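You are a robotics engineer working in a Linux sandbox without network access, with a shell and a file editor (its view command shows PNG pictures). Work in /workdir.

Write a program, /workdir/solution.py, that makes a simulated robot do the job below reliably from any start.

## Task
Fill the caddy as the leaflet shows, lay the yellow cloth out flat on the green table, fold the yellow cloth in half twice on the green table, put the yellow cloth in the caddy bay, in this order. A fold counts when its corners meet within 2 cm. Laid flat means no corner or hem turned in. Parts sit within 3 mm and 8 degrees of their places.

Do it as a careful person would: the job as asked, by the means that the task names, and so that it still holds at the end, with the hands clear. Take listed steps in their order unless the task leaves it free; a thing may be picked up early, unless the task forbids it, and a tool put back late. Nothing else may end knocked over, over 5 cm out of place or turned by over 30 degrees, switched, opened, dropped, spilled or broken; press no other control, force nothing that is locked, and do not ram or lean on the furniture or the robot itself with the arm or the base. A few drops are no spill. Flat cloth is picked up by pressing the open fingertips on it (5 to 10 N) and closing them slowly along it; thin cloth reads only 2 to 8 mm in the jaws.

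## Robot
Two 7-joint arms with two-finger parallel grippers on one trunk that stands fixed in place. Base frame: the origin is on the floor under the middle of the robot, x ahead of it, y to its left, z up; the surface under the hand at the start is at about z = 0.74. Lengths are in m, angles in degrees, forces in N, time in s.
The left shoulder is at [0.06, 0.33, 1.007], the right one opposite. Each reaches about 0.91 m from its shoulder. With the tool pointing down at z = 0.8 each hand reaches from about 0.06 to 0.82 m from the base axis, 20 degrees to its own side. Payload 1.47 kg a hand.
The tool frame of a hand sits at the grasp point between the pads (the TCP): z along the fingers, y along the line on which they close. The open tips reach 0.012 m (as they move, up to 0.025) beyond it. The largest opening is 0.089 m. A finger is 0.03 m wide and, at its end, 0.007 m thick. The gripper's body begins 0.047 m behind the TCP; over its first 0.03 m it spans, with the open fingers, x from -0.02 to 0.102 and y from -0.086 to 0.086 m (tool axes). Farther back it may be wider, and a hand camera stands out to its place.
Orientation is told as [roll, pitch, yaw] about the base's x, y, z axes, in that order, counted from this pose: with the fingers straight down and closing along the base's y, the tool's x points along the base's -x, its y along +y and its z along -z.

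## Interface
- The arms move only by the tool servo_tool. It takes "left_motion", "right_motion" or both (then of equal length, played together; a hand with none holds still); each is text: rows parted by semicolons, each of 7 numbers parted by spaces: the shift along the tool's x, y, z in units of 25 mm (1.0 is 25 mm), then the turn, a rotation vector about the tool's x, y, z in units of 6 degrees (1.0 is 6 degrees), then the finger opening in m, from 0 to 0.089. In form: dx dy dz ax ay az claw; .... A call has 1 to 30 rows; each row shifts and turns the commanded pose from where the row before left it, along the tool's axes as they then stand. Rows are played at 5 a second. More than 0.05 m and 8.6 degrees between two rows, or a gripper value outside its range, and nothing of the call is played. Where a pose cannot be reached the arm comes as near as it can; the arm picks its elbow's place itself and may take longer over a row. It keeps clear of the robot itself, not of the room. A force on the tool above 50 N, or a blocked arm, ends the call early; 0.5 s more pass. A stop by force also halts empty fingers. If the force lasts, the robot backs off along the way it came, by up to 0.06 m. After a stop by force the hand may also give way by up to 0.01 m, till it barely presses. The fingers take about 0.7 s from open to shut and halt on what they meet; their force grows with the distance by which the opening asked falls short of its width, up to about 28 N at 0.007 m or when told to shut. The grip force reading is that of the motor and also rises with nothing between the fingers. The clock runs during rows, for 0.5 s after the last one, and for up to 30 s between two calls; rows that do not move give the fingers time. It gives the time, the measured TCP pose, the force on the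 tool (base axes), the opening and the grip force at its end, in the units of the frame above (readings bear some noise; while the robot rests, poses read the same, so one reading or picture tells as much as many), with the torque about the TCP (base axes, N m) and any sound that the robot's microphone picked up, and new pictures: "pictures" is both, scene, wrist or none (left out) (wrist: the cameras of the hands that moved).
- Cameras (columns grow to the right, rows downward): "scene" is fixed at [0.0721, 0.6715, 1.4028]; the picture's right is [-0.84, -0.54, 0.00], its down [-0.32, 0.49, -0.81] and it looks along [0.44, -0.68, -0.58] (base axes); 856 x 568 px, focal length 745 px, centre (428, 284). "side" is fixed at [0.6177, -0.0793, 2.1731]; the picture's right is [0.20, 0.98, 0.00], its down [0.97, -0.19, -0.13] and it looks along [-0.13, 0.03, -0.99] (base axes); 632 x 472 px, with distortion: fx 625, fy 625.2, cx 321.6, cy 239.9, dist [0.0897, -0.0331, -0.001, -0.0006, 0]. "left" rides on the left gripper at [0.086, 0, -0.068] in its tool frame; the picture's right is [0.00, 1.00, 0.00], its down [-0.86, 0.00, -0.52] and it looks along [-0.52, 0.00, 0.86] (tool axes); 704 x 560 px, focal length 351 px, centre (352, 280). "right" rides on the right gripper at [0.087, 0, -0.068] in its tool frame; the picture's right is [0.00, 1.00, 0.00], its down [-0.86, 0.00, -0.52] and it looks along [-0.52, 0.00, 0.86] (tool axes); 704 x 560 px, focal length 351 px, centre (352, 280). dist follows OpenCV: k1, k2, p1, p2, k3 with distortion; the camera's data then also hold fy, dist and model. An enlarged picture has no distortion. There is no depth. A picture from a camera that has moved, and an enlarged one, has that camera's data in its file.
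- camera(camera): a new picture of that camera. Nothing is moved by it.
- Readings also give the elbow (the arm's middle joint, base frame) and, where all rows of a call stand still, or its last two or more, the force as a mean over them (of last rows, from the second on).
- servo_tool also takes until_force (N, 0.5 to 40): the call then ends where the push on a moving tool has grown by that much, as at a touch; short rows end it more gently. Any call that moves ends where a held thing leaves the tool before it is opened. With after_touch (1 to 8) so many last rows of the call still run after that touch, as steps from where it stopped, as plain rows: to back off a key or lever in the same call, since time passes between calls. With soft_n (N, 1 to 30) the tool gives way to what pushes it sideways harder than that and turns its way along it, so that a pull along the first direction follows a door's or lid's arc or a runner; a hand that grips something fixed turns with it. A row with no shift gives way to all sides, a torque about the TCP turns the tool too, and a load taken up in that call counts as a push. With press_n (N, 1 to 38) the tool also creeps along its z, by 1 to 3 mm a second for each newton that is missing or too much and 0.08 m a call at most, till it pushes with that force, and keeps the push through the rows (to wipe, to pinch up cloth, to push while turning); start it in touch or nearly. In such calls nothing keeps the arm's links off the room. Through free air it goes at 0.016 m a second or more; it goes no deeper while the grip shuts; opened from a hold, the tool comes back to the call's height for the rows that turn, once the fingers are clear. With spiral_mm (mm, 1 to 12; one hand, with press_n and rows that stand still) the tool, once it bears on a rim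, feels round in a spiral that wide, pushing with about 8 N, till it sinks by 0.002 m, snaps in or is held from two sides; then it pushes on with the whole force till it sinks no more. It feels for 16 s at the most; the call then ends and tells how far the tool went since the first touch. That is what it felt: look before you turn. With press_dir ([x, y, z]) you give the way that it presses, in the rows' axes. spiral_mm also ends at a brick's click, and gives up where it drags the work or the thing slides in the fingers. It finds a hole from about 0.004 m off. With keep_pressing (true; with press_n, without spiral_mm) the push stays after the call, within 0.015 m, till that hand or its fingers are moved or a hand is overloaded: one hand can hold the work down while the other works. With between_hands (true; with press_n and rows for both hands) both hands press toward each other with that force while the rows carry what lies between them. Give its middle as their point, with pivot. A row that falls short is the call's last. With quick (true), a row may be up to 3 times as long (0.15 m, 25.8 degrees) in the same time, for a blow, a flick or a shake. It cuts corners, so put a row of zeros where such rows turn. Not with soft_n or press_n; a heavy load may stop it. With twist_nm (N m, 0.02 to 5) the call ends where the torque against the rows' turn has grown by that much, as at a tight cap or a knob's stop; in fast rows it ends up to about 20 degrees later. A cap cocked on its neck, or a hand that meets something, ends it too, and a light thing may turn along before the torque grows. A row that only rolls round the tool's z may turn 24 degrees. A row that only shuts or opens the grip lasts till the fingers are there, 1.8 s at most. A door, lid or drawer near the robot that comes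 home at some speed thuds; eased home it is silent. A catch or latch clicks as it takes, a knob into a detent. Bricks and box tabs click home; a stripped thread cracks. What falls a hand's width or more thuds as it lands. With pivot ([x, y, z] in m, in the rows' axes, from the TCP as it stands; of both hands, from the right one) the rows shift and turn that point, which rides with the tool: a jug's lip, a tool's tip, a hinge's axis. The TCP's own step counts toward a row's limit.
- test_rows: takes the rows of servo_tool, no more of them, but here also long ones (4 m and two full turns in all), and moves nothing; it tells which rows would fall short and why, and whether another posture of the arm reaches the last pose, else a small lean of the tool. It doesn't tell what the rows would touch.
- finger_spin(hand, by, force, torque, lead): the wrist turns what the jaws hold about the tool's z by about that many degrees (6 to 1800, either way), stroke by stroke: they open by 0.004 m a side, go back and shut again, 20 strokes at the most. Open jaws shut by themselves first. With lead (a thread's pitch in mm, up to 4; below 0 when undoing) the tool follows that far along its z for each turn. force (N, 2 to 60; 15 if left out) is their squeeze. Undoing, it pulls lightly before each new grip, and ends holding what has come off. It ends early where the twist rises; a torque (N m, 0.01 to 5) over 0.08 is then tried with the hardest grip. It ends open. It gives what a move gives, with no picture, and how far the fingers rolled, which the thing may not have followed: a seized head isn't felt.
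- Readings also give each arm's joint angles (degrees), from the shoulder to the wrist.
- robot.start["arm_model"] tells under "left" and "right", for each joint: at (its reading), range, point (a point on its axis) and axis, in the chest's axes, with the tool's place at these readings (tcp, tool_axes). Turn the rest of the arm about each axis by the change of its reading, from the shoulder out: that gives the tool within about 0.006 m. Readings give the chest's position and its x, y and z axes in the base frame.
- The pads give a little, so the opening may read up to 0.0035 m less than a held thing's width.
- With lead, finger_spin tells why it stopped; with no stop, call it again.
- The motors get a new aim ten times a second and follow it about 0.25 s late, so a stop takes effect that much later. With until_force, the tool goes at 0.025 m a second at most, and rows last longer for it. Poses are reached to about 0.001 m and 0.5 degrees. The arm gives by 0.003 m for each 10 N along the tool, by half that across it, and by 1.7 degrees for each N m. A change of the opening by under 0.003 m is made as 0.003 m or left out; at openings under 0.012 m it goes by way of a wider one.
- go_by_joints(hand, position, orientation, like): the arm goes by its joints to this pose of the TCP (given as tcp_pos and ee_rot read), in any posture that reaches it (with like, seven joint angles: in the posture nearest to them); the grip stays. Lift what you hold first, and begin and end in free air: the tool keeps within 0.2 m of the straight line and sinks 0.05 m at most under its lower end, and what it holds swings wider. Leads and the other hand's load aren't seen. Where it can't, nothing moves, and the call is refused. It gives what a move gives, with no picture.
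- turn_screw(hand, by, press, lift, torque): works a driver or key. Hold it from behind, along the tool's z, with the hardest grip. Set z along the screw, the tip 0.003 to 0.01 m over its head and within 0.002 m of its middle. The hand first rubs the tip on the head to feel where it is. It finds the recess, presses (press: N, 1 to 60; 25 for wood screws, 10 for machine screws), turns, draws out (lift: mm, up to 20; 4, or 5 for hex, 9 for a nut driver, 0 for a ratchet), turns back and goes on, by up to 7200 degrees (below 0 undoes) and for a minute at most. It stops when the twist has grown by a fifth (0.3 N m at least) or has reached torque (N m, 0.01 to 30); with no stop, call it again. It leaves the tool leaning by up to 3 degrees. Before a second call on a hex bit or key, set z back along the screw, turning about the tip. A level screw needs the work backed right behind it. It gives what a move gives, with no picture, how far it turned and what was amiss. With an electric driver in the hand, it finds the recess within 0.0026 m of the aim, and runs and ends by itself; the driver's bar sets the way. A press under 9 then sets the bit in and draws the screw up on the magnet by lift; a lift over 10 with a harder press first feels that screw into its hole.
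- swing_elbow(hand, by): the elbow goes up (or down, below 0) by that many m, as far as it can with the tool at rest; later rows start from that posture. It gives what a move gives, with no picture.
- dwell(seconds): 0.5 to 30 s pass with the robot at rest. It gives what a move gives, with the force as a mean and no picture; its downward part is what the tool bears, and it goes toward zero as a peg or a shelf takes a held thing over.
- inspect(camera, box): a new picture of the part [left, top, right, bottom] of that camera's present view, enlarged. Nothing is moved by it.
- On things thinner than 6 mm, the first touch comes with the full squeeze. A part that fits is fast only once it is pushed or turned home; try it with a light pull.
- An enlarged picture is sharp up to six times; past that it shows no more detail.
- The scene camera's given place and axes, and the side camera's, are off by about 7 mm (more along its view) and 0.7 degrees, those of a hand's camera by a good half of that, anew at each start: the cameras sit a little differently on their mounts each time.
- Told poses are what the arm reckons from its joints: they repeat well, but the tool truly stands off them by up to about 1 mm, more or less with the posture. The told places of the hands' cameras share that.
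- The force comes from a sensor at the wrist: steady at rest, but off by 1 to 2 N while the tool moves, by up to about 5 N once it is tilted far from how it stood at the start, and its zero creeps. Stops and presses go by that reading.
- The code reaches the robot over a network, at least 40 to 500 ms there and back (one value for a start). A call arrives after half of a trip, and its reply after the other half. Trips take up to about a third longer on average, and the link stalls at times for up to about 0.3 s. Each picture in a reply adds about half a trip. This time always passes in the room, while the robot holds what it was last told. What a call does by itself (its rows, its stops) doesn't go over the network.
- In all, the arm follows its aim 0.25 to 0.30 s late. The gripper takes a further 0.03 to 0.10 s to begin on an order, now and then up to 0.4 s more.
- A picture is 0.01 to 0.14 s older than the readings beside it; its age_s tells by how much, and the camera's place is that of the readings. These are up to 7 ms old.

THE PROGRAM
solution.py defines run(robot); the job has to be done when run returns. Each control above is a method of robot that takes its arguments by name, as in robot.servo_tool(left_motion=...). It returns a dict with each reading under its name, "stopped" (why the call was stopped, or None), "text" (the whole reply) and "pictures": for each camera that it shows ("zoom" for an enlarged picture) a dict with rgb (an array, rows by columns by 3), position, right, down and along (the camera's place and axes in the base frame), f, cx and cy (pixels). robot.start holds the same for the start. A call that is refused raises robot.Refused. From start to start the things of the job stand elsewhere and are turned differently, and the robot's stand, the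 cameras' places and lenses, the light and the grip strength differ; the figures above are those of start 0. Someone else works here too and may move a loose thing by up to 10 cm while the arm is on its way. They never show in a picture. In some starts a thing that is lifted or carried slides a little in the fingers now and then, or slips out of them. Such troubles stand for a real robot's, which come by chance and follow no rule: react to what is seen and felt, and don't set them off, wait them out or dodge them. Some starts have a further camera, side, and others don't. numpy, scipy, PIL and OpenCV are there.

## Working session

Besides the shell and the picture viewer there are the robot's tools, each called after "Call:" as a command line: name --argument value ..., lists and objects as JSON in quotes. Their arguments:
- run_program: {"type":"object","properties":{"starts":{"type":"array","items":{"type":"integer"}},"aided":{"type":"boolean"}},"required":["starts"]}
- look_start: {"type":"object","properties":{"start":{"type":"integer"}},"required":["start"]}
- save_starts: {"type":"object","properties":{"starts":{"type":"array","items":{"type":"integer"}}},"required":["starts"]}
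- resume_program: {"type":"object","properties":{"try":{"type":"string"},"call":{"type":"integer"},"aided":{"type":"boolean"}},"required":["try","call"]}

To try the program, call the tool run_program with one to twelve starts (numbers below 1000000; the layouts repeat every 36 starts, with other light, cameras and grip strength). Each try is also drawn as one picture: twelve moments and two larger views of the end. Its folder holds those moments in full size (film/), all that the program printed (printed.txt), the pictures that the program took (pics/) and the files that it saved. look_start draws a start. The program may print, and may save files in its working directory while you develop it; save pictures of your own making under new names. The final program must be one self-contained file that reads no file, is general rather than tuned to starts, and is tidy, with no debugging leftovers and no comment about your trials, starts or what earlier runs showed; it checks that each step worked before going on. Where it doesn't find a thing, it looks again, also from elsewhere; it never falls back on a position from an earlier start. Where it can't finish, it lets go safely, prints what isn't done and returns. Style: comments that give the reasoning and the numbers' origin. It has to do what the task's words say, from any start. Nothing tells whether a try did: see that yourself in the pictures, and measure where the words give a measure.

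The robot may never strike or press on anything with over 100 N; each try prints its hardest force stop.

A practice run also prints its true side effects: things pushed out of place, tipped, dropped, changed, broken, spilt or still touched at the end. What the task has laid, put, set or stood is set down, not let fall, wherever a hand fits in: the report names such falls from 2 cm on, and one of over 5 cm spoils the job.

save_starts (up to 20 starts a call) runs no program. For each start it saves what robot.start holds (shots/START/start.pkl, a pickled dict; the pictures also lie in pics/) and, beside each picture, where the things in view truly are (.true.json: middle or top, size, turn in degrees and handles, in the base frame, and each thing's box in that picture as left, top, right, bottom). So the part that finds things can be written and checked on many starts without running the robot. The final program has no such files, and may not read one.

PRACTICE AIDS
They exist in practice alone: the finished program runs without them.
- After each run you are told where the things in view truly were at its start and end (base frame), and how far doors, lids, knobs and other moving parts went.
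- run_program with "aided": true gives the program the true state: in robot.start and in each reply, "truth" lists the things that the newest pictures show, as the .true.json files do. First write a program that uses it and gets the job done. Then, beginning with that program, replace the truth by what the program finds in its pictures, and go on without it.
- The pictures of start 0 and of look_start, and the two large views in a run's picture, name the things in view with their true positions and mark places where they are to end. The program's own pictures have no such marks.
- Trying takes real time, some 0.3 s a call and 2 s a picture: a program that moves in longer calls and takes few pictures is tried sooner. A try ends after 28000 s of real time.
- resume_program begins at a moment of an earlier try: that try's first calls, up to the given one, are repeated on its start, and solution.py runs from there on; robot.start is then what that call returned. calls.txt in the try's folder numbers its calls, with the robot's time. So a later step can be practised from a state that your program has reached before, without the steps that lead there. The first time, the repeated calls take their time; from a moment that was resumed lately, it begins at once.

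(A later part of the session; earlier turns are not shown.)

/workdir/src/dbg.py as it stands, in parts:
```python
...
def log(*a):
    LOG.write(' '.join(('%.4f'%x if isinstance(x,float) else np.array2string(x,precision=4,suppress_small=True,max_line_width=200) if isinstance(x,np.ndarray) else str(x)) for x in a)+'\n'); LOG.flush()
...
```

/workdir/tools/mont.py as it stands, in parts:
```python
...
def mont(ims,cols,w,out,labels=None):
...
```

```bash
cd /workdir; cat src/60_fill.py src/dbg.py exp3.py tools/build.sh tools/seg.py tools/fake.py tools/last.sh
```

```text
# ---------------------------------------------------------------- getting to know the table

def empty_holes(bench):
    return [name for name in HOLES if name not in bench.stowed]


def block_middle(bench):
    return lifted(bench.caddy.world(((NEAR_ROW + FAR_ROW) / 2 - 0.01, 0)), CADDY_TOP)


def search_caddy(bench):
    """Finds the caddy roughly: in what the cameras show now, else from above with the right hand."""
    rig = bench.rig
    for y in (None, -0.15, -0.4, 0.05):
        if y is not None:
            rig.go({"right": [rig.pose("right").at(1.08), Pose((0.36, y), 1.1, azimuth("right", (0.36, y)) - 60)]})
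        views = [View(rig.robot.camera(camera="scene")["pictures"]["scene"]), rig.look("left"), rig.look("right")]
        # True matches score 0.6 to 0.97 and false ones up to 0.65.
        score, caddy = max((find_caddy(view) for view in views), key=lambda match: match[0])
        if score > 0.72:
            bench.caddy = caddy
            return views
    raise Trouble("the caddy was not found")


def calibrate(bench, hand):
    """The hand cameras sit some millimetres off, and the holes leave one millimetre of play.
    Views of the caddy from two places far apart and from other sides and heights tell the
    camera's error and the caddy's place apart."""
    middle, views = mid_yaw(hand, block_middle(bench)), []
    side = np.sign(bench.rig.pose(hand).yaw - mid_yaw(hand, bench.rig.pose(hand).p)) or 1
    for turn, distance, column in ((130, 0.32, 200), (130, 0.32, 500), (40, 0.2, 352), (-50, 0.26, 352)):
        views.append(bench.look_at(hand, block_middle(bench), distance, middle + side * turn, (column, 180)))
    fixed = hand == "left"
    if not fixed:
        score, caddy = max(map(find_caddy, views), key=lambda match: match[0])
        bench.caddy = caddy if score > 0.72 else bench.caddy
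    caddy, mount, support = fit_caddy(views, bench.caddy, empty_holes(bench), bench.rig.mount[hand], fixed,
                                      (0.009, 0.006, 0.003, 0.0015))
    log('CAL',hand,caddy.xy,caddy.angle,caddy.top,mount,support)
    if support < 40:
        raise Trouble("the caddy's edges were not seen well")
    bench.caddy, bench.rig.mount[hand] = caddy, mount
    return views


def note_parts(bench, view, wanted=None):
    """Takes the places of the parts that this picture shows well; gives their names."""
    masks, seen = colour_masks(view), set()

    def on_table(xy):
        leaflet = turned(xy - bench.leaflet.xy, -bench.leaflet.angle) if bench.leaflet else (-1, 0)
        return (np.any(np.abs(bench.caddy.local(xy)) > CADDY_HALF) and bench.front < xy[0] < bench.front + 0.68
                and xy[1] > bench.right_end and (leaflet[0] < 0 or abs(leaflet[1]) > SHEET_HALF))

    for name in set(PARTS) - bench.stowed:
        found = sightings(view, masks, name, on_table)
        log('   see',name,*['%.1f:%s'%(m*1000,err(name,p)) for m,p in found[:1]]) if name==wanted else 0
        # A whole upright part fits to within a millimetre; a half hidden one does not.
        if found and found[0][0] < (0.0015 if PARTS[name].box else 0.001):
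            bench.spots[name] = found[0][1]
            seen.add(name)
    return seen


def survey_parts(bench, names):
    """Looks over the table right of the caddy, from one place after another, till these parts are seen."""
    missing = set(names)
    middle = (bench.right_end + bench.caddy.xy[1] - CADDY_HALF[1]) / 2
    for ahead, aside, distance in ((0.3, 0, 0.38), (0.14, 0, 0.34), (0.42, -0.05, 0.3), (0.3, 0.12, 0.3), (0.15, -0.1, 0.3),
                                   (0.25, 0.3, 0.36), (0.15, 0.5, 0.36)):
        target = (bench.front + ahead, middle + aside, TABLE)
        yaw = np.clip(bench.rig.pose("right").yaw, *(mid_yaw("right", target) + np.array([-150, 150])))
        try:
            missing -= note_parts(bench, bench.look_at("right", target, distance, yaw))
        except Trouble:
            continue
        if not missing:
            break
    for name in missing:
        bench.spots.pop(name, None)
    return missing


def get_bearings(bench):
    rig = bench.rig
    views = search_caddy(bench)[1:]
    bench.leaflet = find_leaflet(views, bench.caddy)
    # The left hand makes room over the caddy first.
    aside = Pose(bench.caddy.xy + (-0.1, 0.42), 1.08, 90)
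    if rig.pose("left").p[1] < aside.p[1]:
        bench.travel("left", aside)
    views = calibrate(bench, "right")
    bench.leaflet = find_leaflet(views, bench.caddy) or bench.leaflet
    for ahead in (-0.1, 0.0, -0.16):
        target = (*bench.caddy.world((ahead, -0.3)), TABLE)
        views.append(bench.look_at("right", target, 0.36, rig.pose("right").yaw))
        edges = table_edges(views[-2:])
        if edges:
            bench.front, bench.right_end = edges
            log('EDGES',np.array(edges)-bench.caddy.xy,bench.leaflet and (bench.leaflet.xy,bench.leaflet.angle))
            return note_parts(bench, views[-1])
    raise Trouble("the table's edges were not seen")


# ---------------------------------------------------------------- filling the caddy

class Grasp:
    """How a part is held: the yaws at which it is taken and put in, the bite, and the slant
    of the tool about the line of the jaws, which lengthens the reach and keeps the pads upright."""

    def __init__(self, part, bite, slant):
        self.part, self.bite, self.slant = part, bite, slant
        self.take_yaw = self.put_yaw = None
        self.opening = part.width + 0.012

    def pose(self, spot, yaw):
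        pose = Pose((0, 0), 0, yaw, -self.slant * towards(yaw))
        # The part's axis passes 12 mm behind the tips; the pad's lowest corner makes the bite.
        cos, sin = towards(abs(self.slant))
        height = spot.z + self.part.height - self.bite + 0.012 * cos + 0.015 * sin
        return pose.shifted(lifted(spot.xy, height) - pose.world((0, 0, tip_reach(self.part.width) - 0.012)))


def plan_grasp(bench, name, shunned):
    """The grasp with the most room, both on the table and in the caddy."""
    part, best = PARTS[name], (-np.inf, None)

    def best_yaw(grasp, spot, near, avoid, enough, lift):
        scored, points = [], hand_points(grasp.opening)
        for yaw in yaw_choices("right", spot.xy, spot.angle + 90, 180 if part.box else 10):
            pose = grasp.pose(spot, yaw)
            if stretch_of("right", pose.shifted((0, 0, lift))) < ARM - 0.01 and all(abs(yaw - y) > 25 for y in avoid):
                gap = min(bench.clearance(pose.world(points), name), enough)
                limit = max(0, abs(yaw - mid_yaw("right", spot.xy)) - 150)
                # In metres of room: 100 degrees of turning cost 1 mm, as do 5 near the joint's end.
                scored.append((gap - 1e-5 * abs(yaw - near) - 2e-4 * limit - 0.01 * (gap < 0.002), yaw, pose))
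        for score, yaw, pose in sorted(scored, key=lambda s: -s[0]):
            low, high = (bench.posture("right", p) for p in (pose, pose.shifted((0, 0, lift))))
            # The wrist must not pass through its straight position on the way down.
            if low is not None and high is not None and low[5] * high[5] > 60:
                return score, yaw
        return -np.inf, None

    for slant in (0, 10, -10, 20, -20, 30, -30, 40, -40):
        for rank, bite in enumerate(part.bites):
            cost = 1e-4 * abs(slant) + 0.002 * rank
            if 0.015 - cost < best[0]:
                continue
            grasp = Grasp(part, bite, slant)
            taking, grasp.take_yaw = best_yaw(grasp, bench.spots[name], bench.rig.pose("right").yaw, shunned, 0.01, 0.09)
            if grasp.take_yaw is not None:
                putting, grasp.put_yaw = best_yaw(grasp, bench.seat(name), grasp.take_yaw, (), 0.005, 0.06)
                if taking + putting - cost > best[0]:
                    best = (taking + putting - cost, grasp)
    return best


def pick_part(bench, name, shunned):
    """Grips the part and lifts it a little; gives the grasp and the part's points in the tool frame."""
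    rig, part = bench.rig, PARTS[name]
    _, grasp = plan_grasp(bench, name, shunned)
    if grasp is None:
        raise Trouble("the part is out of reach")
    log('PLAN',name,_,grasp.bite,grasp.slant,grasp.take_yaw,grasp.put_yaw)
    view=bench.look_at('right',lifted(bench.spots[name].xy,TABLE+part.height),0.17,grasp.take_yaw,(352,110),grasp.opening); note_parts(bench,view,name)
    spot = bench.spots[name]
    bench.travel("right", grasp.pose(spot, grasp.take_yaw).shifted((0, 0, grasp.bite + 0.045)), grasp.opening)
    # A last look from just above it, since things may be moved while the arm is on its way.
    if name not in note_parts(bench, rig.look("right"), name):
        del bench.spots[name]
        raise Trouble("the part is not where it was")
    if np.linalg.norm(bench.spots[name].xy - spot.xy) > 0.008:
        raise Trouble("the part has been moved")
    if part.box:
        grasp.take_yaw += wrap(bench.spots[name].angle - spot.angle, 180)
    spot = bench.spots[name]
    pose = grasp.pose(spot, grasp.take_yaw)
    rig.go({"right": pose.shifted((0, 0, grasp.bite + 0.008))}, speed=0.1)
    if rig.go({"right": pose}, speed=0.025, until_force=5) or not rig.is_at("right", pose):
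        shunned.append(grasp.take_yaw)
        raise Trouble("the fingers did not get down beside the part")
    rig.fingers(["right"], [0.0])
    if abs(rig.width("right") - part.width + 0.001) > 0.005:
        raise Trouble("the grip has the wrong width")
    pose = rig.commanded("right")
    body = np.vstack([lifted(rim(part.half, 12)[0], z) for z in (0, part.height / 2)])
    del bench.spots[name]
    return grasp, (spot.world(body) - pose.p) @ pose.axes


def check_caddy(bench, view):
    """Refits the caddy's place to a picture; False if it does not show where it was."""
    caddy, _, support = fit_caddy([view], bench.caddy, empty_holes(bench), reaches=(0.004, 0.002))
    log('CADDY',caddy.xy,caddy.angle,caddy.top,support)
    return caddy, support


def put_part(bench, name, grasp, load):
    """Lowers the held part into its hole and lets go."""
    rig, part = bench.rig, PARTS[name]
    seated = grasp.pose(bench.seat(name), grasp.put_yaw)
    bench.travel("right", seated.shifted((0, 0, part.depth + 0.02)), load=load)
    check_caddy(bench, rig.look("right")); log('INHAND',inhand(name,grasp,bench))
    seated = seated.shifted(OFFSET(name))
    rig.go({"right": [seated.shifted((0, 0, part.depth + 0.012)), seated.shifted((0, 0, -0.002))]}, speed=0.02, until_force=4)
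    short = rig.pose("right").p[2] - seated.p[2]
    log('PUT',name,OFFSET(name),'short',short,rig.now['right_torque'],inhand(name,grasp,bench))
    if short > part.depth - 0.006:
        down = rig.pose("right").axes.T @ (0, 0, -1)
        rig.play({"right": [[0] * 7] * 3}, press_n=8, spiral_mm=5, press_dir=[float(v) for v in down])
        short = rig.pose("right").p[2] - seated.p[2]
        log('SPIRAL',name,'short',short,rig.pose('right').p-seated.p,inhand(name,grasp,bench),[l for l in rig.now['text'].split('\n') if 'spiral' in l or 'felt' in l or 'touch' in l])
    rig.fingers(["right"], [part.width + 0.008] * 2)
    bench.stowed.add(name)
    rig.go({"right": rig.commanded("right").shifted((0, 0, grasp.bite + 0.03))}, speed=0.12)
    rig.look('right'); log('DONE',name,err(name,bench.seat(name)),SPY.truth[TN[name]]['foot_top_z'],SPY.truth[TN[name]]['tilt'])


def fill_caddy(bench):
    for step in STEPS:
        for name in step:
            shunned = []
            for attempt in range(2):
                try:
                    if name not in bench.spots and survey_parts(bench, [name]):
                        raise Trouble("not found")
                    put_part(bench, name, *pick_part(bench, name, shunned))
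                    break
                except Trouble as trouble:
                    log('TROUBLE',name,str(trouble)); print(name,trouble)
                    bench.rig.fingers(["right"], [PARTS[name].width + 0.012] * 2)
                    bench.rig.go({"right": bench.rig.pose("right").shifted((0, 0, 0.05))})

# ---- debugging layer
import os, json
LOG=open('log.txt','w')
def log(*a):
    LOG.write(' '.join(('%.4f'%x if isinstance(x,float) else np.array2string(x,precision=4,suppress_small=True,max_line_width=200) if isinstance(x,np.ndarray) else str(x)) for x in a)+'\n'); LOG.flush()
class Spy:
    def __init__(s,robot): s.r=robot; s.start=robot.start; s.Refused=robot.Refused; s.n=0; s.truth={}; s.clock=0; s.take(robot.start)
    def take(s,r):
        for t in r.get('truth',[]): s.truth[t['name']]=t
        s.clock=r.get('clock',s.clock)
    def __getattr__(s,name):
        f=getattr(s.r,name)
        def g(**k):
            r=f(**k); s.n+=1; s.take(r)
            hs=[h for h in('left','right') if h+'_motion' in k or k.get('hand')==h]
            o=' '.join('%s=%s'%(a,b) for a,b in k.items() if not a.endswith('_motion'))
            if name!='test_rows':
                log('  #%d %.1f %s %s'%(s.n,s.clock,name[:6],o),*['%s n%d p%s r%s F%s w%.4f g%.0f j7=%.0f e%s'%(h[0],k.get(h+'_motion','').count(';')+1,r[h+'_tcp_pos'],r[h+'_ee_rot'],r[h+'_contact_force'],r[h+'_grip_width'],r[h+'_grasp_force'],r[h+'_joint angles'][6],np.round(r[h+'_elbow'],2)) for h in hs if h+'_tcp_pos' in r],*(['STOP',r['stopped']] if r.get('stopped') else []),
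                    *[l for l in r['text'].split('\n') if ('short' in l or 'sound' in l or 'heard' in l) and name=='servo_tool'])
            return r
        return g
SPY=None
def cloth_truth():
    c=SPY.truth.get('yellow cloth') if SPY else None
    return (np.array(c['own_corners']),c['lies_open']) if c else (None,None)
NS=[0]
def save(name,img):
    NS[0]+=1; cv2.imwrite('d%02d_%s.jpg'%(NS[0],name),np.ascontiguousarray(img[...,::-1]))
TN={'black jar':'black cream jar','brown jar':'brown cream jar','red jar':'red cream jar','dauber':'round dauber','cleaner bottle':'small cleaner bottle','spray can':'proofing spray can','suede pack':'suede rubber pack','lace pack':'lace pack'}
def err(name,p):
    t=SPY.truth.get(TN[name])
    if not t: return '%.4f,%.4f'%tuple(p.xy)
    return '(%.1f,%.1f%s)'%(*(1000*(p.xy-t['centre'][:2])),',%.1f'%wrap(p.angle+90-t['yaw'],180) if PARTS[name].box else '')
def inhand(name,grasp,bench):
    t=SPY.truth.get(TN[name])
    if not t: return ''
    ps=bench.rig.pose('right'); s=Spot(t['centre'],0,t['centre'][2]-PARTS[name].height/2)
    return 'off%s tilt%s yaw%s'%(np.round(1000*(ps.p-grasp.pose(s,ps.yaw).p),1),t.get('tilt'),t['yaw'])

def OFFSET(name):
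    k=(list(PARTS).index(name)+VAR)%4; a=towards(77*VAR+45*list(PARTS).index(name))
    return np.append(a*(0,0,0.0015,0.003)[k],0)
def run(robot):
    global SPY,VAR
    SPY=robot=Spy(robot); rig=Rig(robot); VAR=layout(); bench=Bench(rig)
    try:
        get_bearings(bench); log('TRUE caddy',SPY.truth['wooden caddy'])
        print(survey_parts(bench,set(PARTS)-set(bench.spots)) if len(bench.spots)<8 else '')
        fill_caddy(bench)
    except Trouble as t: print('TROUBLE',t)
#!/bin/bash
cd /workdir; cat src/[1-8]*.py src/dbg.py src/layouts.py $1 > solution.py; python3 -c "import ast;ast.parse(open('solution.py').read())"
import sys,json,glob,time; sys.path.insert(0,'/workdir/tools')
for f in sorted(glob.glob('/workdir/src/[1-8]*.py')): exec(open(f).read())
from mont import mont
from tr import *
np.set_printoptions(precision=4,suppress=True,linewidth=170)
def load(png,**k):
    p=json.load(open(png[:-4]+'.json')); p['rgb']=cv2.imread(png)[...,::-1].copy(); return View(p,**k)
TN={'black jar':'black cream jar','brown jar':'brown cream jar','red jar':'red cream jar','dauber':'round dauber','cleaner bottle':'small cleaner bottle','spray can':'proofing spray can','suede pack':'suede rubber pack','lace pack':'lace pack'}
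# kinematic stand-in for planning checks
exec(open('/workdir/tools/seg.py').read())
def log(*a): pass
class R:
    class Refused(Exception): pass
    def __init__(s,st): s.start=st
class FakeRig(Rig):
    def __init__(s,st):
        s.W={h:WIDE for h in SHOULDER}; Rig.__init__(s,R(st)); s.P={h:Rig.pose(s,h) for h in SHOULDER}; s.n=0; s.W={h:WIDE for h in SHOULDER}
    def pose(s,h): return s.P[h]
    def width(s,h): return s.W[h]
    def commanded(s,h): return s.P[h]
    def swing(s,h,p,j): s.P[h]=p; s.now[h+'_joint angles']=j; s.n+=1
    def go(s,ways,grip=None,**k):
        for h,w in ways.items():
            s.P[h]=w[-1] if isinstance(w,list) else w
            if grip is not None: s.W[h]=s.asked[h]=grip
    def look(s,h): return None
def bench_of(s):
    T=truth(s); C=np.array(T['wooden caddy']['centre'][:2]); b=Bench(FakeRig(start(s))); b.caddy=Caddy(C,0); b.front=C[0]-0.208; b.right_end=C[1]-0.508
    b.leaflet=find_leaflet([load(f'/workdir/shots/{s}/pics/000_{c}.png') for c in('right','scene')],b.caddy)
    for n in PARTS: t=T[TN[n]]; b.spots[n]=Spot(t['centre'],t['yaw']-90)
    return b
#!/bin/bash
# directories of the last run_program call
n=$(ls /workdir/runs | tail -1 | cut -d_ -f1); ls -dv /workdir/runs/${1:-$n}_*
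```

```bash
cd /workdir; cat exp1.py; cat tools/tr.py tools/mont.py src/layouts.py | cut -c1-400; ls runs; ls runs/011_start1 runs/011_start1/pics | head -80
```

```text
class Outline:
    def __init__(s,view,corner,size):
        s.corner=np.array(corner); im=balanced(view.rgb)
        s.yel=view.from_above(yellowness(im),corner,size,TABLE+0.002); s.rgb=view.from_above(view.rgb,corner,size,TABLE+0.002)
        n,lab,st,_=cv2.connectedComponentsWithStats(cv2.morphologyEx((s.yel>0.17).astype(np.uint8),cv2.MORPH_CLOSE,np.ones((3,3))))
        k=max(range(1,n),key=lambda i:(s.yel[lab==i]>0.23).sum())
        c=max(cv2.findContours((lab==k).astype(np.uint8),cv2.RETR_EXTERNAL,cv2.CHAIN_APPROX_NONE)[0],key=len)
        s.area=cv2.contourArea(c)*1e-6
        p=c[:,0,::-1]*0.001+s.corner
        from scipy.ndimage import gaussian_filter1d
        p=gaussian_filter1d(p,1.0,axis=0,mode='wrap')
        d=np.r_[0,np.cumsum(np.linalg.norm(np.diff(np.vstack([p,p[:1]]),axis=0),axis=1))]
        t=np.arange(0,d[-1],0.001); p=np.column_stack([np.interp(t,d[:-1],p[:,i]) for i in(0,1)])
        if np.sum(p[:,0]*np.roll(p[:,1],-1)-p[:,1]*np.roll(p[:,0],-1))<0: p=p[::-1]
        s.p=p; s.centre=p.mean(0); s.N=len(p)
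        a=np.roll(p,15,0)-p; b=np.roll(p,-15,0)-p
        s.ang=np.degrees(np.arctan2(b[:,0]*a[:,1]-b[:,1]*a[:,0],(a*b).sum(1)))%360
        s.vs=[i for i in range(s.N) if s.ang[i]<145 and s.ang[i]<=s.ang[np.arange(i-12,i+13)%s.N].min()]
    def dirs(s,i,n=30):
        return unit(s.p[(i+n)%s.N]-s.p[(i+5)%s.N]),unit(s.p[(i-n)%s.N]-s.p[(i-5)%s.N])
    def show(s,name,marks=()):
        im=np.clip(s.rgb*1.3,0,255).astype(np.uint8); px=lambda q:tuple(int(v) for v in((np.array(q[:2])-s.corner)*1000)[::-1])
        for i in s.vs: cv2.circle(im,px(s.p[i]),2,(0,0,255),-1)
        tc,op=cloth_truth()
        if tc is not None:
            for q in tc: cv2.circle(im,px(q),6,(255,0,0),1)
            cv2.putText(im,'%.2f A%.4f'%(op,s.area),(5,500),0,0.9,(255,255,255),2)
        for m in marks:
            c,u=m[:2]; v=np.array([-u[1],u[0]])
            for sg in(-1,1): cv2.line(im,px(c+sg*u*OPEN/2-v*0.015),px(c+sg*u*OPEN/2+v*0.015),(255,0,255),2)
        save(name,im); log(name,'area',s.area,'truth',op,tc.tolist() if tc is not None else None)

OPEN=0.036; L=0.29
def pick_yaw(hand,xy,u,near):
    return min(yaw_choices(hand,xy,heading(u)-90),key=lambda y:abs(y-near))
def pinch(rig,poses):
    hands=list(poses)
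    rig.go({h:[p.at(max(TABLE+0.11,min(rig.pose(h).p[2],TABLE+0.16))),p.at(TABLE+0.06)] for h,p in poses.items()},grip=OPEN)
    rig.go({h:p.at(TABLE+TIP+0.002) for h,p in poses.items()},speed=0.06)
    v=VAR%4
    for h in hands:
        if v==0: rig.fingers([h],[OPEN,OPEN,0.028,0.02,0.012,0.0,0.0],press_n=7)
        if v==1:
            rig.fingers([h],[OPEN,OPEN,0.028,0.02,0.012,0.005],press_n=7); rig.go({h:poses[h].at(TABLE+TIP+0.008)},speed=0.05); rig.fingers([h],[0.0,0.0])
        if v==2: rig.fingers([h],[OPEN,OPEN,OPEN,0.0,0.0],press_n=7)
        if v==3: rig.fingers([h],[OPEN,OPEN,0.028,0.02,0.012,0.0,0.0],press_n=4)
    st=rig.go({h:p.at(TABLE+0.06) for h,p in poses.items()},speed=0.08)
    log('PINCH',v,[(h,rig.width(h),rig.now[h+'_grasp_force']) for h in hands],st,cloth_truth()[0].tolist())
    print('P',[(h[0],rig.width(h),rig.now[h+'_grasp_force']) for h in hands],end=' ')
    if st or min(rig.width(h) for h in hands)<0.0007: raise Trouble('lost')
def release(rig,hands):
    rig.fingers(hands,[0.02,0.04])
    rig.go({h:rig.pose(h).shifted([0,0,0.07]) for h in hands},speed=0.12)
def survey(rig,C):
    cam=np.array([C[0]-0.02,C[1]+0.36]); yaw=rig.pose('left').yaw; yaw=np.clip(yaw,45,270)
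    ax=Pose(cam,0,yaw).axes; lean=ax[:2,0]*27
    p=Pose(cam,0,yaw,lean); off=p.axes@np.array([0.086,0,-0.068])
    # camera shifted so that the cloth lies clear of the fingers
    xy=cam-ax[:2,0]*0.06-off[:2]
    rig.go({'left':[rig.pose('left').at(max(rig.pose('left').p[2],0.9)),Pose(xy,TABLE+0.36,yaw,lean)]},grip=WIDE,settle=1)
    return Outline(rig.look('left'),C+[-0.26,0.08],(0.52,0.64))
def lay(rig,C,d,yl,yr,limit):
    front=C[0]-0.2; xs=max(front-0.03,0.25); xe=front+L+0.015; y0=C[1]+0.185; top=TABLE+TIP+0.33
    def both(x,z,d): return {'right':reaching('right',(x,y0),z,yr),'left':reaching('left',(x,y0+d),z,yl)}
    def path(pts,d): 
        w=[both(x,z,d) for x,z in pts]; return {h:[q[h] for q in w] for h in('left','right')}
    pl,pr=rig.pose('left'),rig.pose('right')
    d0=np.linalg.norm(pl.p-pr.p); d=min(d,max(d0,0.2))
    up={'left':pl.at(0.92),'right':pr.at(0.92)}; m=both(xs+0.08,top,d)
    st=rig.go({h:[up[h],m[h]] for h in up})
    if st: raise Trouble(st)
    st=rig.go({'left':reaching('left',(xs+0.08,y0+limit),top,yl)},speed=0.025,until_force=3)
    d=rig.pose('left').p[1]-y0-(0.008 if st else 0); log('STRETCH',d0,d,st); print('S %.3f %.3f'%(d0,d),end=' ')
    rig.go(path([(xs+0.08,top)],d)); save('hang',rig.note(rig.robot.camera(camera='scene'))['pictures']['scene']['rgb'])
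    st=rig.go(path([(xs,top),(xs,top-0.06),(xs+0.05,top-0.12),(xe-0.08,TABLE+0.07),(xe-0.02,TABLE+0.035),(xe,TABLE+TIP+0.006)],d),speed=0.15)
    if st: raise Trouble(st)
def edge_grasp(o,i,e):
    """corner i, hem direction e: fingers close across that hem"""
    a,b=o.dirs(i); n=np.array([-e[1],e[0]]); n*=np.sign(n@(a+b))
    return o.p[i]+e*0.018+n*(OPEN/2-0.003),n
def run(robot):
    global SPY,VAR
    SPY=robot=Spy(robot); rig=Rig(robot); VAR=layout(); C=np.array(SPY.truth['wooden caddy']['centre'][:2])
    try:
        rig.go({'right':reaching('right',C+[-0.15,-0.02],1.0,-60)})
        o=survey(rig,C)
        i=np.argmax(np.linalg.norm(o.p-o.centre,axis=1)); u=unit(o.centre-o.p[i]); g=o.p[i]+u*(OPEN/2-0.003); o.show('crumple',[(g,u)])
        pinch(rig,{'left':Pose(g,0,pick_yaw('left',g,u,110))})
        tip=C+[-0.09,0.17]; e=unit([0.12,1]); yaw=min(yaw_choices('left',tip+0.45*e,heading(e)-90),key=lambda y:abs(y-rig.pose('left').yaw))
        rig.go({'left':[rig.pose('left').at(0.9),reaching('left',tip-0.04*e,1.2,yaw),reaching('left',tip-0.02*e,1.17,yaw),reaching('left',tip+0.12*e,1.09,yaw),reaching('left',tip+0.42*e,TABLE+TIP+0.01,yaw)]},speed=0.2)
        release(rig,['left'])
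        o=survey(rig,C); A=tip+0.42*e
        i=np.argmax(np.linalg.norm(o.p-A,axis=1)); u=unit(sum(o.dirs(i))); gr=o.p[i]+u*(OPEN/2-0.003)
        ax=unit(A-o.p[i]); n=np.array([-ax[1],ax[0]])
        j=max((np.argmax(o.p@n),np.argmin(o.p@n)),key=lambda j:np.linalg.norm(o.p[j]-o.p[i]))
        ul=unit(sum(o.dirs(j))); gl=o.p[j]+ul*(OPEN/2-0.003); o.show('kite',[(gr,u),(gl,ul)])
        pinch(rig,{'right':Pose(gr,0,pick_yaw('right',gr,u,-90))})
        rig.go({'right':rig.pose('right').at(TABLE+TIP+0.01)})
        rig.go({'right':Pose(rig.pose('right').p,TABLE+TIP+0.015,rig.pose('right').yaw,(0,30))})
        pinch(rig,{'left':Pose(gl,0,pick_yaw('left',gl,ul,200))})
        yr=-90
        for rnd in range(2):
            yl=min((90,270),key=lambda y:abs(y-rig.pose('left').yaw))
            lay(rig,C,0.4,yl,yr,0.39)
            release(rig,['left'])
            o=survey(rig,C); A=rig.pose('right').p[:2]
            r=np.linalg.norm(o.p-A,axis=1); phi=np.array([heading(q-A)%360 for q in o.p])
            cand=[k for k in o.vs if r[k]>0.2]; j=max(cand,key=lambda k:phi[k])
            gl,ul=edge_grasp(o,j,unit(A-o.p[j])); o.show('laid',[(gl,ul)]); print('open',cloth_truth()[1])
            if cloth_truth()[1]>0.85 or rnd==1: break
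            pinch(rig,{'left':Pose(gl,0,pick_yaw('left',gl,ul,180))})
        release(rig,['right']); rig.go({'right':reaching('right',C+[-0.15,0.0],0.98,-90)})
        o=survey(rig,C)
        i=np.argmin(o.p@[1,1]); j=np.argmin(o.p@[1,-1]); e=unit(o.p[j]-o.p[i])
        gr,ur=edge_grasp(o,i,e); gl,ul=edge_grasp(o,j,-e); o.show('free',[(gr,ur),(gl,ul)]); print('open',cloth_truth()[1])
        pinch(rig,{'left':Pose(gl,0,pick_yaw('left',gl,ul,rig.pose('left').yaw)),'right':Pose(gr,0,pick_yaw('right',gr,ur,-90))})
        lay(rig,C,0.4,min((90,270),key=lambda y:abs(y-rig.pose('left').yaw)),-90,0.30)
        release(rig,['left','right']); rig.go({'right':reaching('right',C+[-0.15,0.0],0.98,-90)})
        o=survey(rig,C); o.show('second'); print('open',cloth_truth()[1])
    except Trouble as t: print('TROUBLE',t)
import json,glob,pickle
def truth(s):
    d={}
    for f in glob.glob(f'/workdir/shots/{s}/pics/*.true.json'):
        for t in json.load(open(f))['things']: d[t['name']]=t
    return d
def start(s): return pickle.load(open(f'/workdir/shots/{s}/start.pkl','rb'))
import sys,cv2,numpy as np
def mont(ims,cols,w,out,labels=None):
    t=[]
    for i,im in enumerate(ims):
        if isinstance(im,str): lab=im; im=cv2.imread(im)
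        else: lab=str(i)
        if labels: lab=labels[i]
        h=int(im.shape[0]*w/im.shape[1]); im=cv2.resize(im,(w,h),interpolation=cv2.INTER_AREA if w<im.shape[1] else cv2.INTER_CUBIC)
        cv2.putText(im,lab[-32:],(3,14),0,0.45,(0,255,255),1); t.append(im)
    H=max(i.shape[0] for i in t)
    t=[np.pad(i,((0,H-i.shape[0]),(0,0),(0,0))) for i in t]
    while len(t)%cols: t.append(np.zeros_like(t[0]))
    cv2.imwrite(out,np.vstack([np.hstack(t[i:i+cols]) for i in range(0,len(t),cols)]))
if __name__=='__main__':
    mont(sys.argv[4:],int(sys.argv[2]),int(sys.argv[3]),sys.argv[1])
LAYOUTS=[[0.624, -0.269], [0.573, -0.269], [0.367, -0.265], [0.785, -0.209], [0.709, -0.33], [0.695, -0.332], [0.418, -0.271], [0.753, -0.417], [0.507, -0.466], [0.748, -0.237], [0.67, -0.421], [0.655, -0.211], [0.804, -0.425], [0.675, -0.354], [0.661, -0.271], [0.695, -0.181], [0.62, -0.311], [0.503, -0.243], [0.702, -0.314], [0.434, -0.427], [0.56, -0.352], [0.358, -0.338], [0.585, -0.49], [0.83

def layout():
    c=np.array(SPY.truth['black cream jar']['centre'][:2]); return int(np.argmin(np.linalg.norm(np.array(LAYOUTS)-c,axis=1)))
003_start0
004_start0
005_start1
005_start10
005_start12
005_start2
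005_start4
005_start6
005_start7
005_start8
006_start0
006_start10
006_start11
006_start12
006_start13
006_start17
006_start19
006_start6
007_start0
008_start0
009_start1
009_start31
010_start0
011_start1
011_start12
011_start31
011_start32
runs/011_start1:
calls.txt
film
film.png
log.txt
pics
printed.txt
solution.py

runs/011_start1/pics:
000_left.json
000_left.png
000_right.json
000_right.png
000_scene.json
000_scene.png
000_side.json
000_side.png
001_scene.json
001_scene.png
002_left.json
002_left.png
003_right.json
003_right.png
008_right.json
008_right.png
010_right.json
010_right.png
013_right.json
013_right.png
015_right.json
015_right.png
018_right.json
018_right.png
020_right.json
020_right.png
022_right.json
022_right.png
025_right.json
025_right.png
027_right.json
027_right.png
029_right.json
029_right.png
032_right.json
032_right.png
034_right.json
034_right.png
036_right.json
036_right.png
040_right.json
040_right.png
042_right.json
042_right.png
051_right.json
051_right.png
056_right.json
056_right.png
060_right.json
060_right.png
062_right.json
062_right.png
069_right.json
069_right.png
074_right.json
074_right.png
078_right.json
078_right.png
080_right.json
080_right.png
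088_right.json
088_right.png
093_right.json
093_right.png
095_right.json
095_right.png
097_right.json
097_right.png
105_right.json
105_right.png
```

View /workdir/start0/pics/000_scene.png

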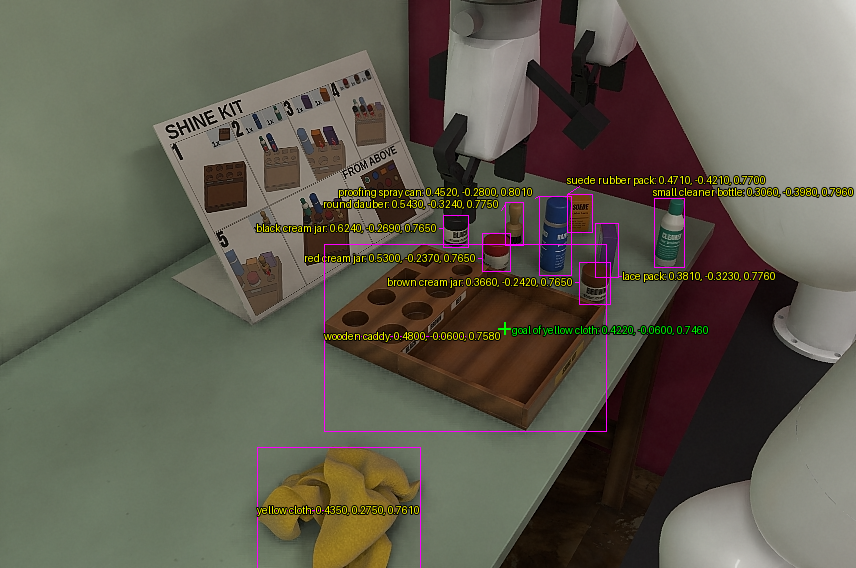

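```bash
cd /workdir; for s in 1 12 31 32; do echo == $s; grep -v '^  #' runs/011_start$s/log.txt | cut -c1-200 | grep -E 'see|PLAN|TROUBLE|EDGES|DONE' ; done | cut -c1-110 | head -120
```

```text
== 1
EDGES [-0.2103 -0.5078] (array([0.66782932, 0.12804882]), -2.5)
PLAN cleaner bottle 0.0140 0.0580 10 -190.0000 -190.0242
   see cleaner bottle 0.2:(-1.2,0.0)
   see cleaner bottle 0.4:(-1.0,0.3)
DONE cleaner bottle (0.1,-1.0) [0.75, 0.862] 0
PLAN spray can 0.0150 0.0420 0 -190.0000 -190.0242
   see spray can 0.1:(-0.3,0.2)
   see spray can 0.6:(-0.8,0.1)
DONE spray can (-0.9,-0.5) [0.75, 0.872] 0
PLAN suede pack 0.0127 0.0260 0 -113.4886 -270.0242
   see suede pack 0.2:(-0.0,-0.0,0.0)
   see suede pack 0.3:(-0.6,-0.4,-0.6)
DONE suede pack (0.1,1.0,-0.0) [0.75, 0.81] 0
PLAN lace pack 0.0142 0.0340 0 -230.9251 -270.0242
   see lace pack 0.3:(-0.2,0.4,-0.3)
   see lace pack 0.8:(-0.9,0.4,-0.6)
DONE lace pack (2.0,0.5,1.0) [0.75, 0.822] 0
PLAN black jar 0.0132 0.0220 10 -270.0000 -190.0242
   see black jar 2.0:(1.4,-2.8)
   see black jar 1.1:(0.8,-1.8)
TROUBLE black jar the part is not where it was
PLAN black jar 0.0132 0.0220 10 -270.0000 -190.0242
   see black jar 1.7:(0.9,-2.8)
   see black jar 1.1:(0.9,-2.2)
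TROUBLE black jar the part is not where it was
PLAN brown jar 0.0128 0.0220 10 -270.0000 -150.0242
   see brown jar 4.1:(410.1,19.9)
   see brown jar 0.4:(415.0,19.8)
DONE brown jar (229.6,294.6) [0.74, 0.79] 0
PLAN red jar 0.0143 0.0220 0 -80.0000 -80.0242
   see red jar
   see red jar inf:(324.3,-454.8)
TROUBLE red jar the part is not where it was
TROUBLE red jar not found
PLAN dauber 0.0150 0.0300 0 -80.0000 -80.0242
   see dauber 0.1:(0.1,0.0)
   see dauber 0.4:(-0.0,-0.1)
DONE dauber (0.5,0.6) [0.756, 0.826] 0
== 12
EDGES [-0.2098 -0.5083] (array([ 0.75229719, -0.1477926 ]), 1.25)
PLAN cleaner bottle 0.0150 0.0580 0 -110.0000 -109.9444
   see cleaner bottle 0.1:(0.0,0.8)
   see cleaner bottle 0.1:(-0.4,0.5)
DONE cleaner bottle (-0.5,-0.4) [0.75, 0.862] 0
PLAN spray can 0.0150 0.0420 0 -110.0000 -109.9444
   see spray can 0.1:(-0.5,0.8)
   see spray can 0.1:(-0.7,0.2)
DONE spray can (-1.5,-0.9) [0.75, 0.872] 0
PLAN suede pack 0.0133 0.0260 0 -104.0115 -269.9444
   see suede pack 0.2:(-1.0,0.8,0.8)
   see suede pack 0.3:(-1.2,0.4,0.2)
DONE suede pack (1.6,-0.4,0.1) [0.75, 0.81] 0
PLAN lace pack 0.0123 0.0340 10 -184.1496 -269.9444
   see lace pack 0.3:(-0.0,-0.6,-0.8)
   see lace pack 2.2:(-2.1,-0.3,1.4)
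TROUBLE lace pack the part is not where it was
TROUBLE lace pack not found
PLAN black jar 0.0128 0.0220 20 -160.0000 -159.9444
   see black jar 2.2:(2.2,-1.2)
   see black jar 1.5:(2.3,-0.4)
TROUBLE black jar the part is not where it was
TROUBLE black jar not found
PLAN brown jar 0.0139 0.0220 10 -160.0000 -149.9444
   see brown jar 0.2:(-0.2,-0.8)
   see brown jar 0.3:(0.4,-0.4)
TROUBLE brown jar the fingers did not get down beside the part
PLAN brown jar 0.0136 0.0220 10 -130.0000 -139.9444
   see brown jar 0.3:(-0.3,0.2)
   see brown jar 0.3:(-0.7,0.1)
DONE brown jar (-1.0,0.1) [0.756, 0.806] 0
PLAN red jar 0.0146 0.0220 0 -140.0000 -99.9444
   see red jar 0.4:(-0.4,-0.5)
   see red jar 1.1:(-2.6,-1.2)
TROUBLE red jar the part is not where it was
PLAN red jar 0.0146 0.0220 0 -140.0000 -99.9444
   see red jar 0.4:(-0.9,-1.4)
   see red jar 1.2:(-2.7,-2.1)
TROUBLE red jar the part is not where it was
PLAN dauber 0.0150 0.0300 0 -140.0000 -139.9444
   see dauber 0.2:(-0.6,0.0)
   see dauber 0.3:(-0.3,0.4)
DONE dauber (2.1,0.1) [0.756, 0.826] 0
== 31
EDGES [-0.2091 -0.5067] (array([ 0.84407386, -0.00090575]), -7.5)
PLAN cleaner bottle 0.0128 0.0580 20 -120.0000 -129.9868
   see cleaner bottle 0.1:(-0.0,1.5)
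   see cleaner bottle 0.2:(-1.1,1.1)
DONE cleaner bottle (-2.2,-0.0) [0.75, 0.862] 0
PLAN spray can 0.0130 0.0420 20 -130.0000 -129.9868
   see spray can 0.1:(-0.6,1.4)
   see spray can 0.3:(-1.5,0.7)
DONE spray can (-19.2,-7.5) [0.759, 0.889] 23
PLAN suede pack 0.0064 0.0260 -30 -198.0477 -269.9868
   see suede pack 0.2:(-0.0,0.3,-0.7)
   see suede pack
TROUBLE suede pack the part is not where it was
PLAN suede pack 0.0082 0.0200 -40 -197.1584 -269.9868
   see suede pack 0.2:(-0.0,0.3,-0.5)
   see suede pack inf:(31.2,-15.5,1.0)
TROUBLE suede pack the part is not where it was
PLAN lace pack -0.0087 0.0340 40 -183.3233 -89.9868
   see lace pack 0.3:(-1.2,1.4,0.3)
   see lace pack 0.3:(-1.2,1.5,0.3)
DONE lace pack (-0.2,2.5,0.0) [0.75, 0.822] 0
PLAN black jar 0.0134 0.0220 -10 -90.0000 -29.9868
   see black jar 0.7:(0.3,-0.1)
   see black jar 0.5:(-0.4,1.9)
DONE black jar (-2.7,2.0) [0.756, 0.806] 0
PLAN brown jar 0.0127 0.0220 10 -50.0000 -139.9868
   see brown jar 0.2:(-0.4,1.7)
   see brown jar 0.2:(-0.4,1.9)
DONE brown jar (-0.7,1.5) [0.756, 0.806] 0
PLAN red jar 0.0146 0.0220 0 -140.0000 -99.9868
   see red jar 0.5:(0.7,0.4)
   see red jar 1.3:(-1.8,-1.2)
TROUBLE red jar the part is not where it was
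PLAN red jar 0.0146 0.0220 0 -140.0000 -99.9868
   see red jar 0.6:(1.0,0.5)
   see red jar 1.2:(-1.2,-1.6)
```

```bash
cd /workdir; ls runs/011_start1/pics/*right.png | wc -l; python3 tools/mont.py v/a.png 4 400 $(ls runs/011_start1/pics/*right.png | sed -n '7,10p;22,29p')
```

```text
54
```

```bash
cd /workdir; cat > /tmp/a.py <<'E'
exec(open('/workdir/tools/seg.py').read())
import re
ims=[];labs=[]
for s in (1,12,31):
    L=open(f'runs/011_start{s}/log.txt').read().split('\n')
    for i,l in enumerate(L):
        if l.startswith('   see') and any(k in l for k in('black','red','brown','lace','suede')):
            n=int(re.match(r'\s+#(\d+)',L[i-1]).group(1)); 
            bad=not re.search(r' 0\.\d:',l)
            if bad:
                im=cv2.imread(f'runs/011_start{s}/pics/{n:03d}_right.png'); ims.append(im[0:400,150:550]); labs.append(f'{s} {n} '+l.strip()[4:])
print(len(ims)); mont(ims[:15],5,320,'v/a.png',labs)
E
python3 /tmp/a.py
```

```text
[ WARN:0@0.335] global loadsave.cpp:275 findDecoder imread_('runs/011_start1/pics/107_right.png'): can't open/read file: check file path/integrity
Traceback (most recent call last):
  File "/tmp/a.py", line 11, in <module>
    im=cv2.imread(f'runs/011_start{s}/pics/{n:03d}_right.png'); ims.append(im[0:400,150:550]); labs.append(f'{s} {n} '+l.strip()[4:])
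                                                                           ~~^^^^^^^^^^^^^^^
TypeError: 'NoneType' object is not subscriptable
```

View /workdir/v/a.png

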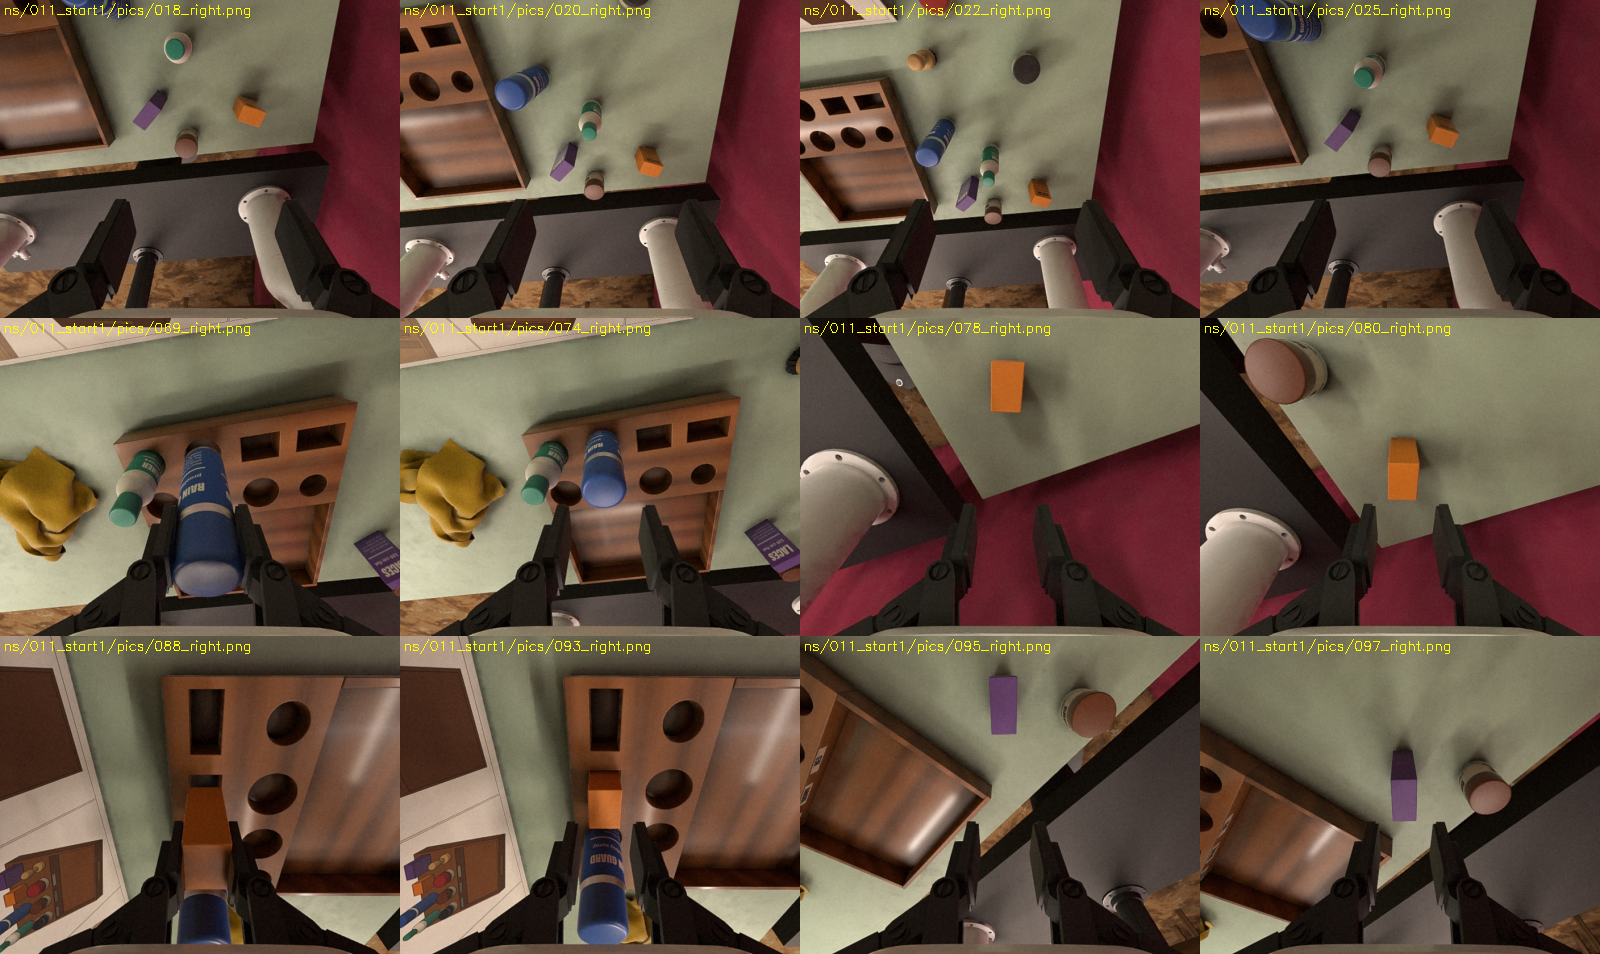

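```bash
cd /workdir; head -12 runs/011_start1/calls.txt | cut -c1-150; head -8 runs/011_start1/log.txt | cut -c1-150; ls runs/011_start1/pics | tail -50 | grep png | tr '\n' ' '; grep -B1 'see black' runs/011_start1/log.txt | cut -c1-80
```

```text
1 0.1 s camera
2 0.2 s camera
3 0.4 s camera
4 3.2 s go_by_joints
5 5.2 s go_by_joints
6 6.3 s servo_tool
7 6.4 s camera
8 8.1 s go_by_joints
9 8.2 s camera
10 10.9 s go_by_joints
11 11.0 s camera
12 13.7 s go_by_joints
  #1 0.0 camera camera=scene
  #2 0.0 camera camera=left
  #3 0.0 camera camera=right
  #4 3.2 go_by_ hand=left position=[0.33100000000000007, 0.508, 1.08] orientation=[0.0, 0.0, 90.0] like=[-33.291546077235814, -29.93403277565362, 0.0,
  #5 5.2 go_by_ hand=right position=[0.5089398798986889, 0.18244177284246263, 1.006907475688317] orientation=[7.692628819245057, -6.40864630981353, -7
  #6 6.3 servo_  r n2 p[0.5093, 0.1825, 1.007] r[7.8, -6.6, -7.8] F[0.2, -0.7, -0.2] w0.0887 g0 j7=-123 e[ 0.2  -0.17  1.22]
  #7 6.3 camera camera=right
  #8 8.1 go_by_ hand=right position=[0.5062836396386103, -0.032256671859618266, 0.9940379188488608] orientation=[0.0, 0.0, -7.364079585919482] like=[3
105_right.png 111_right.png 114_right.png 117_right.png 122_right.png 125_right.png 128_right.png 130_right.png 135_right.png 139_right.png 147_right.png 152_right.png 156_right.png 159_right.png 164_right.png 166_right.png 169_right.png 171_right.png 173_right.png 175_right.png 177_right.png 183_right.png 185_right.png 193_right.png 198_right.png   #95 125.4 camera camera=right
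   see black jar 2.0:(1.4,-2.8)
--
  #97 126.8 camera camera=right
   see black jar 1.1:(0.8,-1.8)
--
  #107 136.9 camera camera=right
   see black jar 1.7:(0.9,-2.8)
--
  #109 138.3 camera camera=right
   see black jar 1.1:(0.9,-2.2)
```

```bash
cd /workdir; cat >> tools/seg.py <<'E'
import re
def shots_of(run):
    """[(call number, camera, png, following log lines)]"""
    L=open(f'{run}/log.txt').read().split('\n'); P=[p for p in sorted(glob.glob(f'{run}/pics/*.png'),key=lambda p:int(p.split('/')[-1].split('_')[0])) if '/000_' not in p]
    out=[]
    for i,l in enumerate(L):
        m=re.match(r'\s+#(\d+) \S+ (camera|inspec) camera=(\w+)',l)
        if m:
            j=i+1
            while j<len(L) and not L[j].startswith('  #'): j+=1
            out.append((int(m.group(1)),m.group(3),P[len(out)] if len(out)<len(P) else None,L[i+1:j]))
    return out
E
cat > /tmp/a.py <<'E'
exec(open('/workdir/tools/seg.py').read())
ims=[];labs=[]
for s in (1,12,31):
    for n,c,p,ls in shots_of(f'runs/011_start{s}'):
        l=ls[0] if ls else ''
        if l.startswith('   see') and not re.search(r' 0\.\d:',l):
            im=cv2.imread(p); ims.append(im[0:400,150:550]); labs.append(f'{s} {p[-13:-10]} '+l.strip()[4:])
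print(len(ims),labs); mont(ims[:20],5,320,'v/a.png',labs)
E
python3 /tmp/a.py
```

```text
18 ['1 114 black jar 2.0:(1.4,-2.8)', '1 117 black jar 1.1:(0.8,-1.8)', '1 128 black jar 1.7:(0.9,-2.8)', '1 130 black jar 1.1:(0.9,-2.2)', '1 135 brown jar 4.1:(410.1,19.9)', '1 156 red jar', '1 159 red jar inf:(324.3,-454.8)', '12 095 lace pack 2.2:(-2.1,-0.3,1.4)', '12 120 black jar 2.2:(2.2,-1.2)', '12 122 black jar 1.5:(2.3,-0.4)', '12 175 red jar 1.1:(-2.6,-1.2)', '12 193 red jar 1.2:(-2.7,-2.1)', '31 078 suede pack', '31 102 suede pack inf:(31.2,-15.5,1.0)', '31 173 red jar 1.3:(-1.8,-1.2)', '31 184 red jar 1.2:(-1.2,-1.6)', '31 191 dauber 6.1:(25.9,-36.5)', '31 204 dauber 6.0:(25.5,-36.7)']
```

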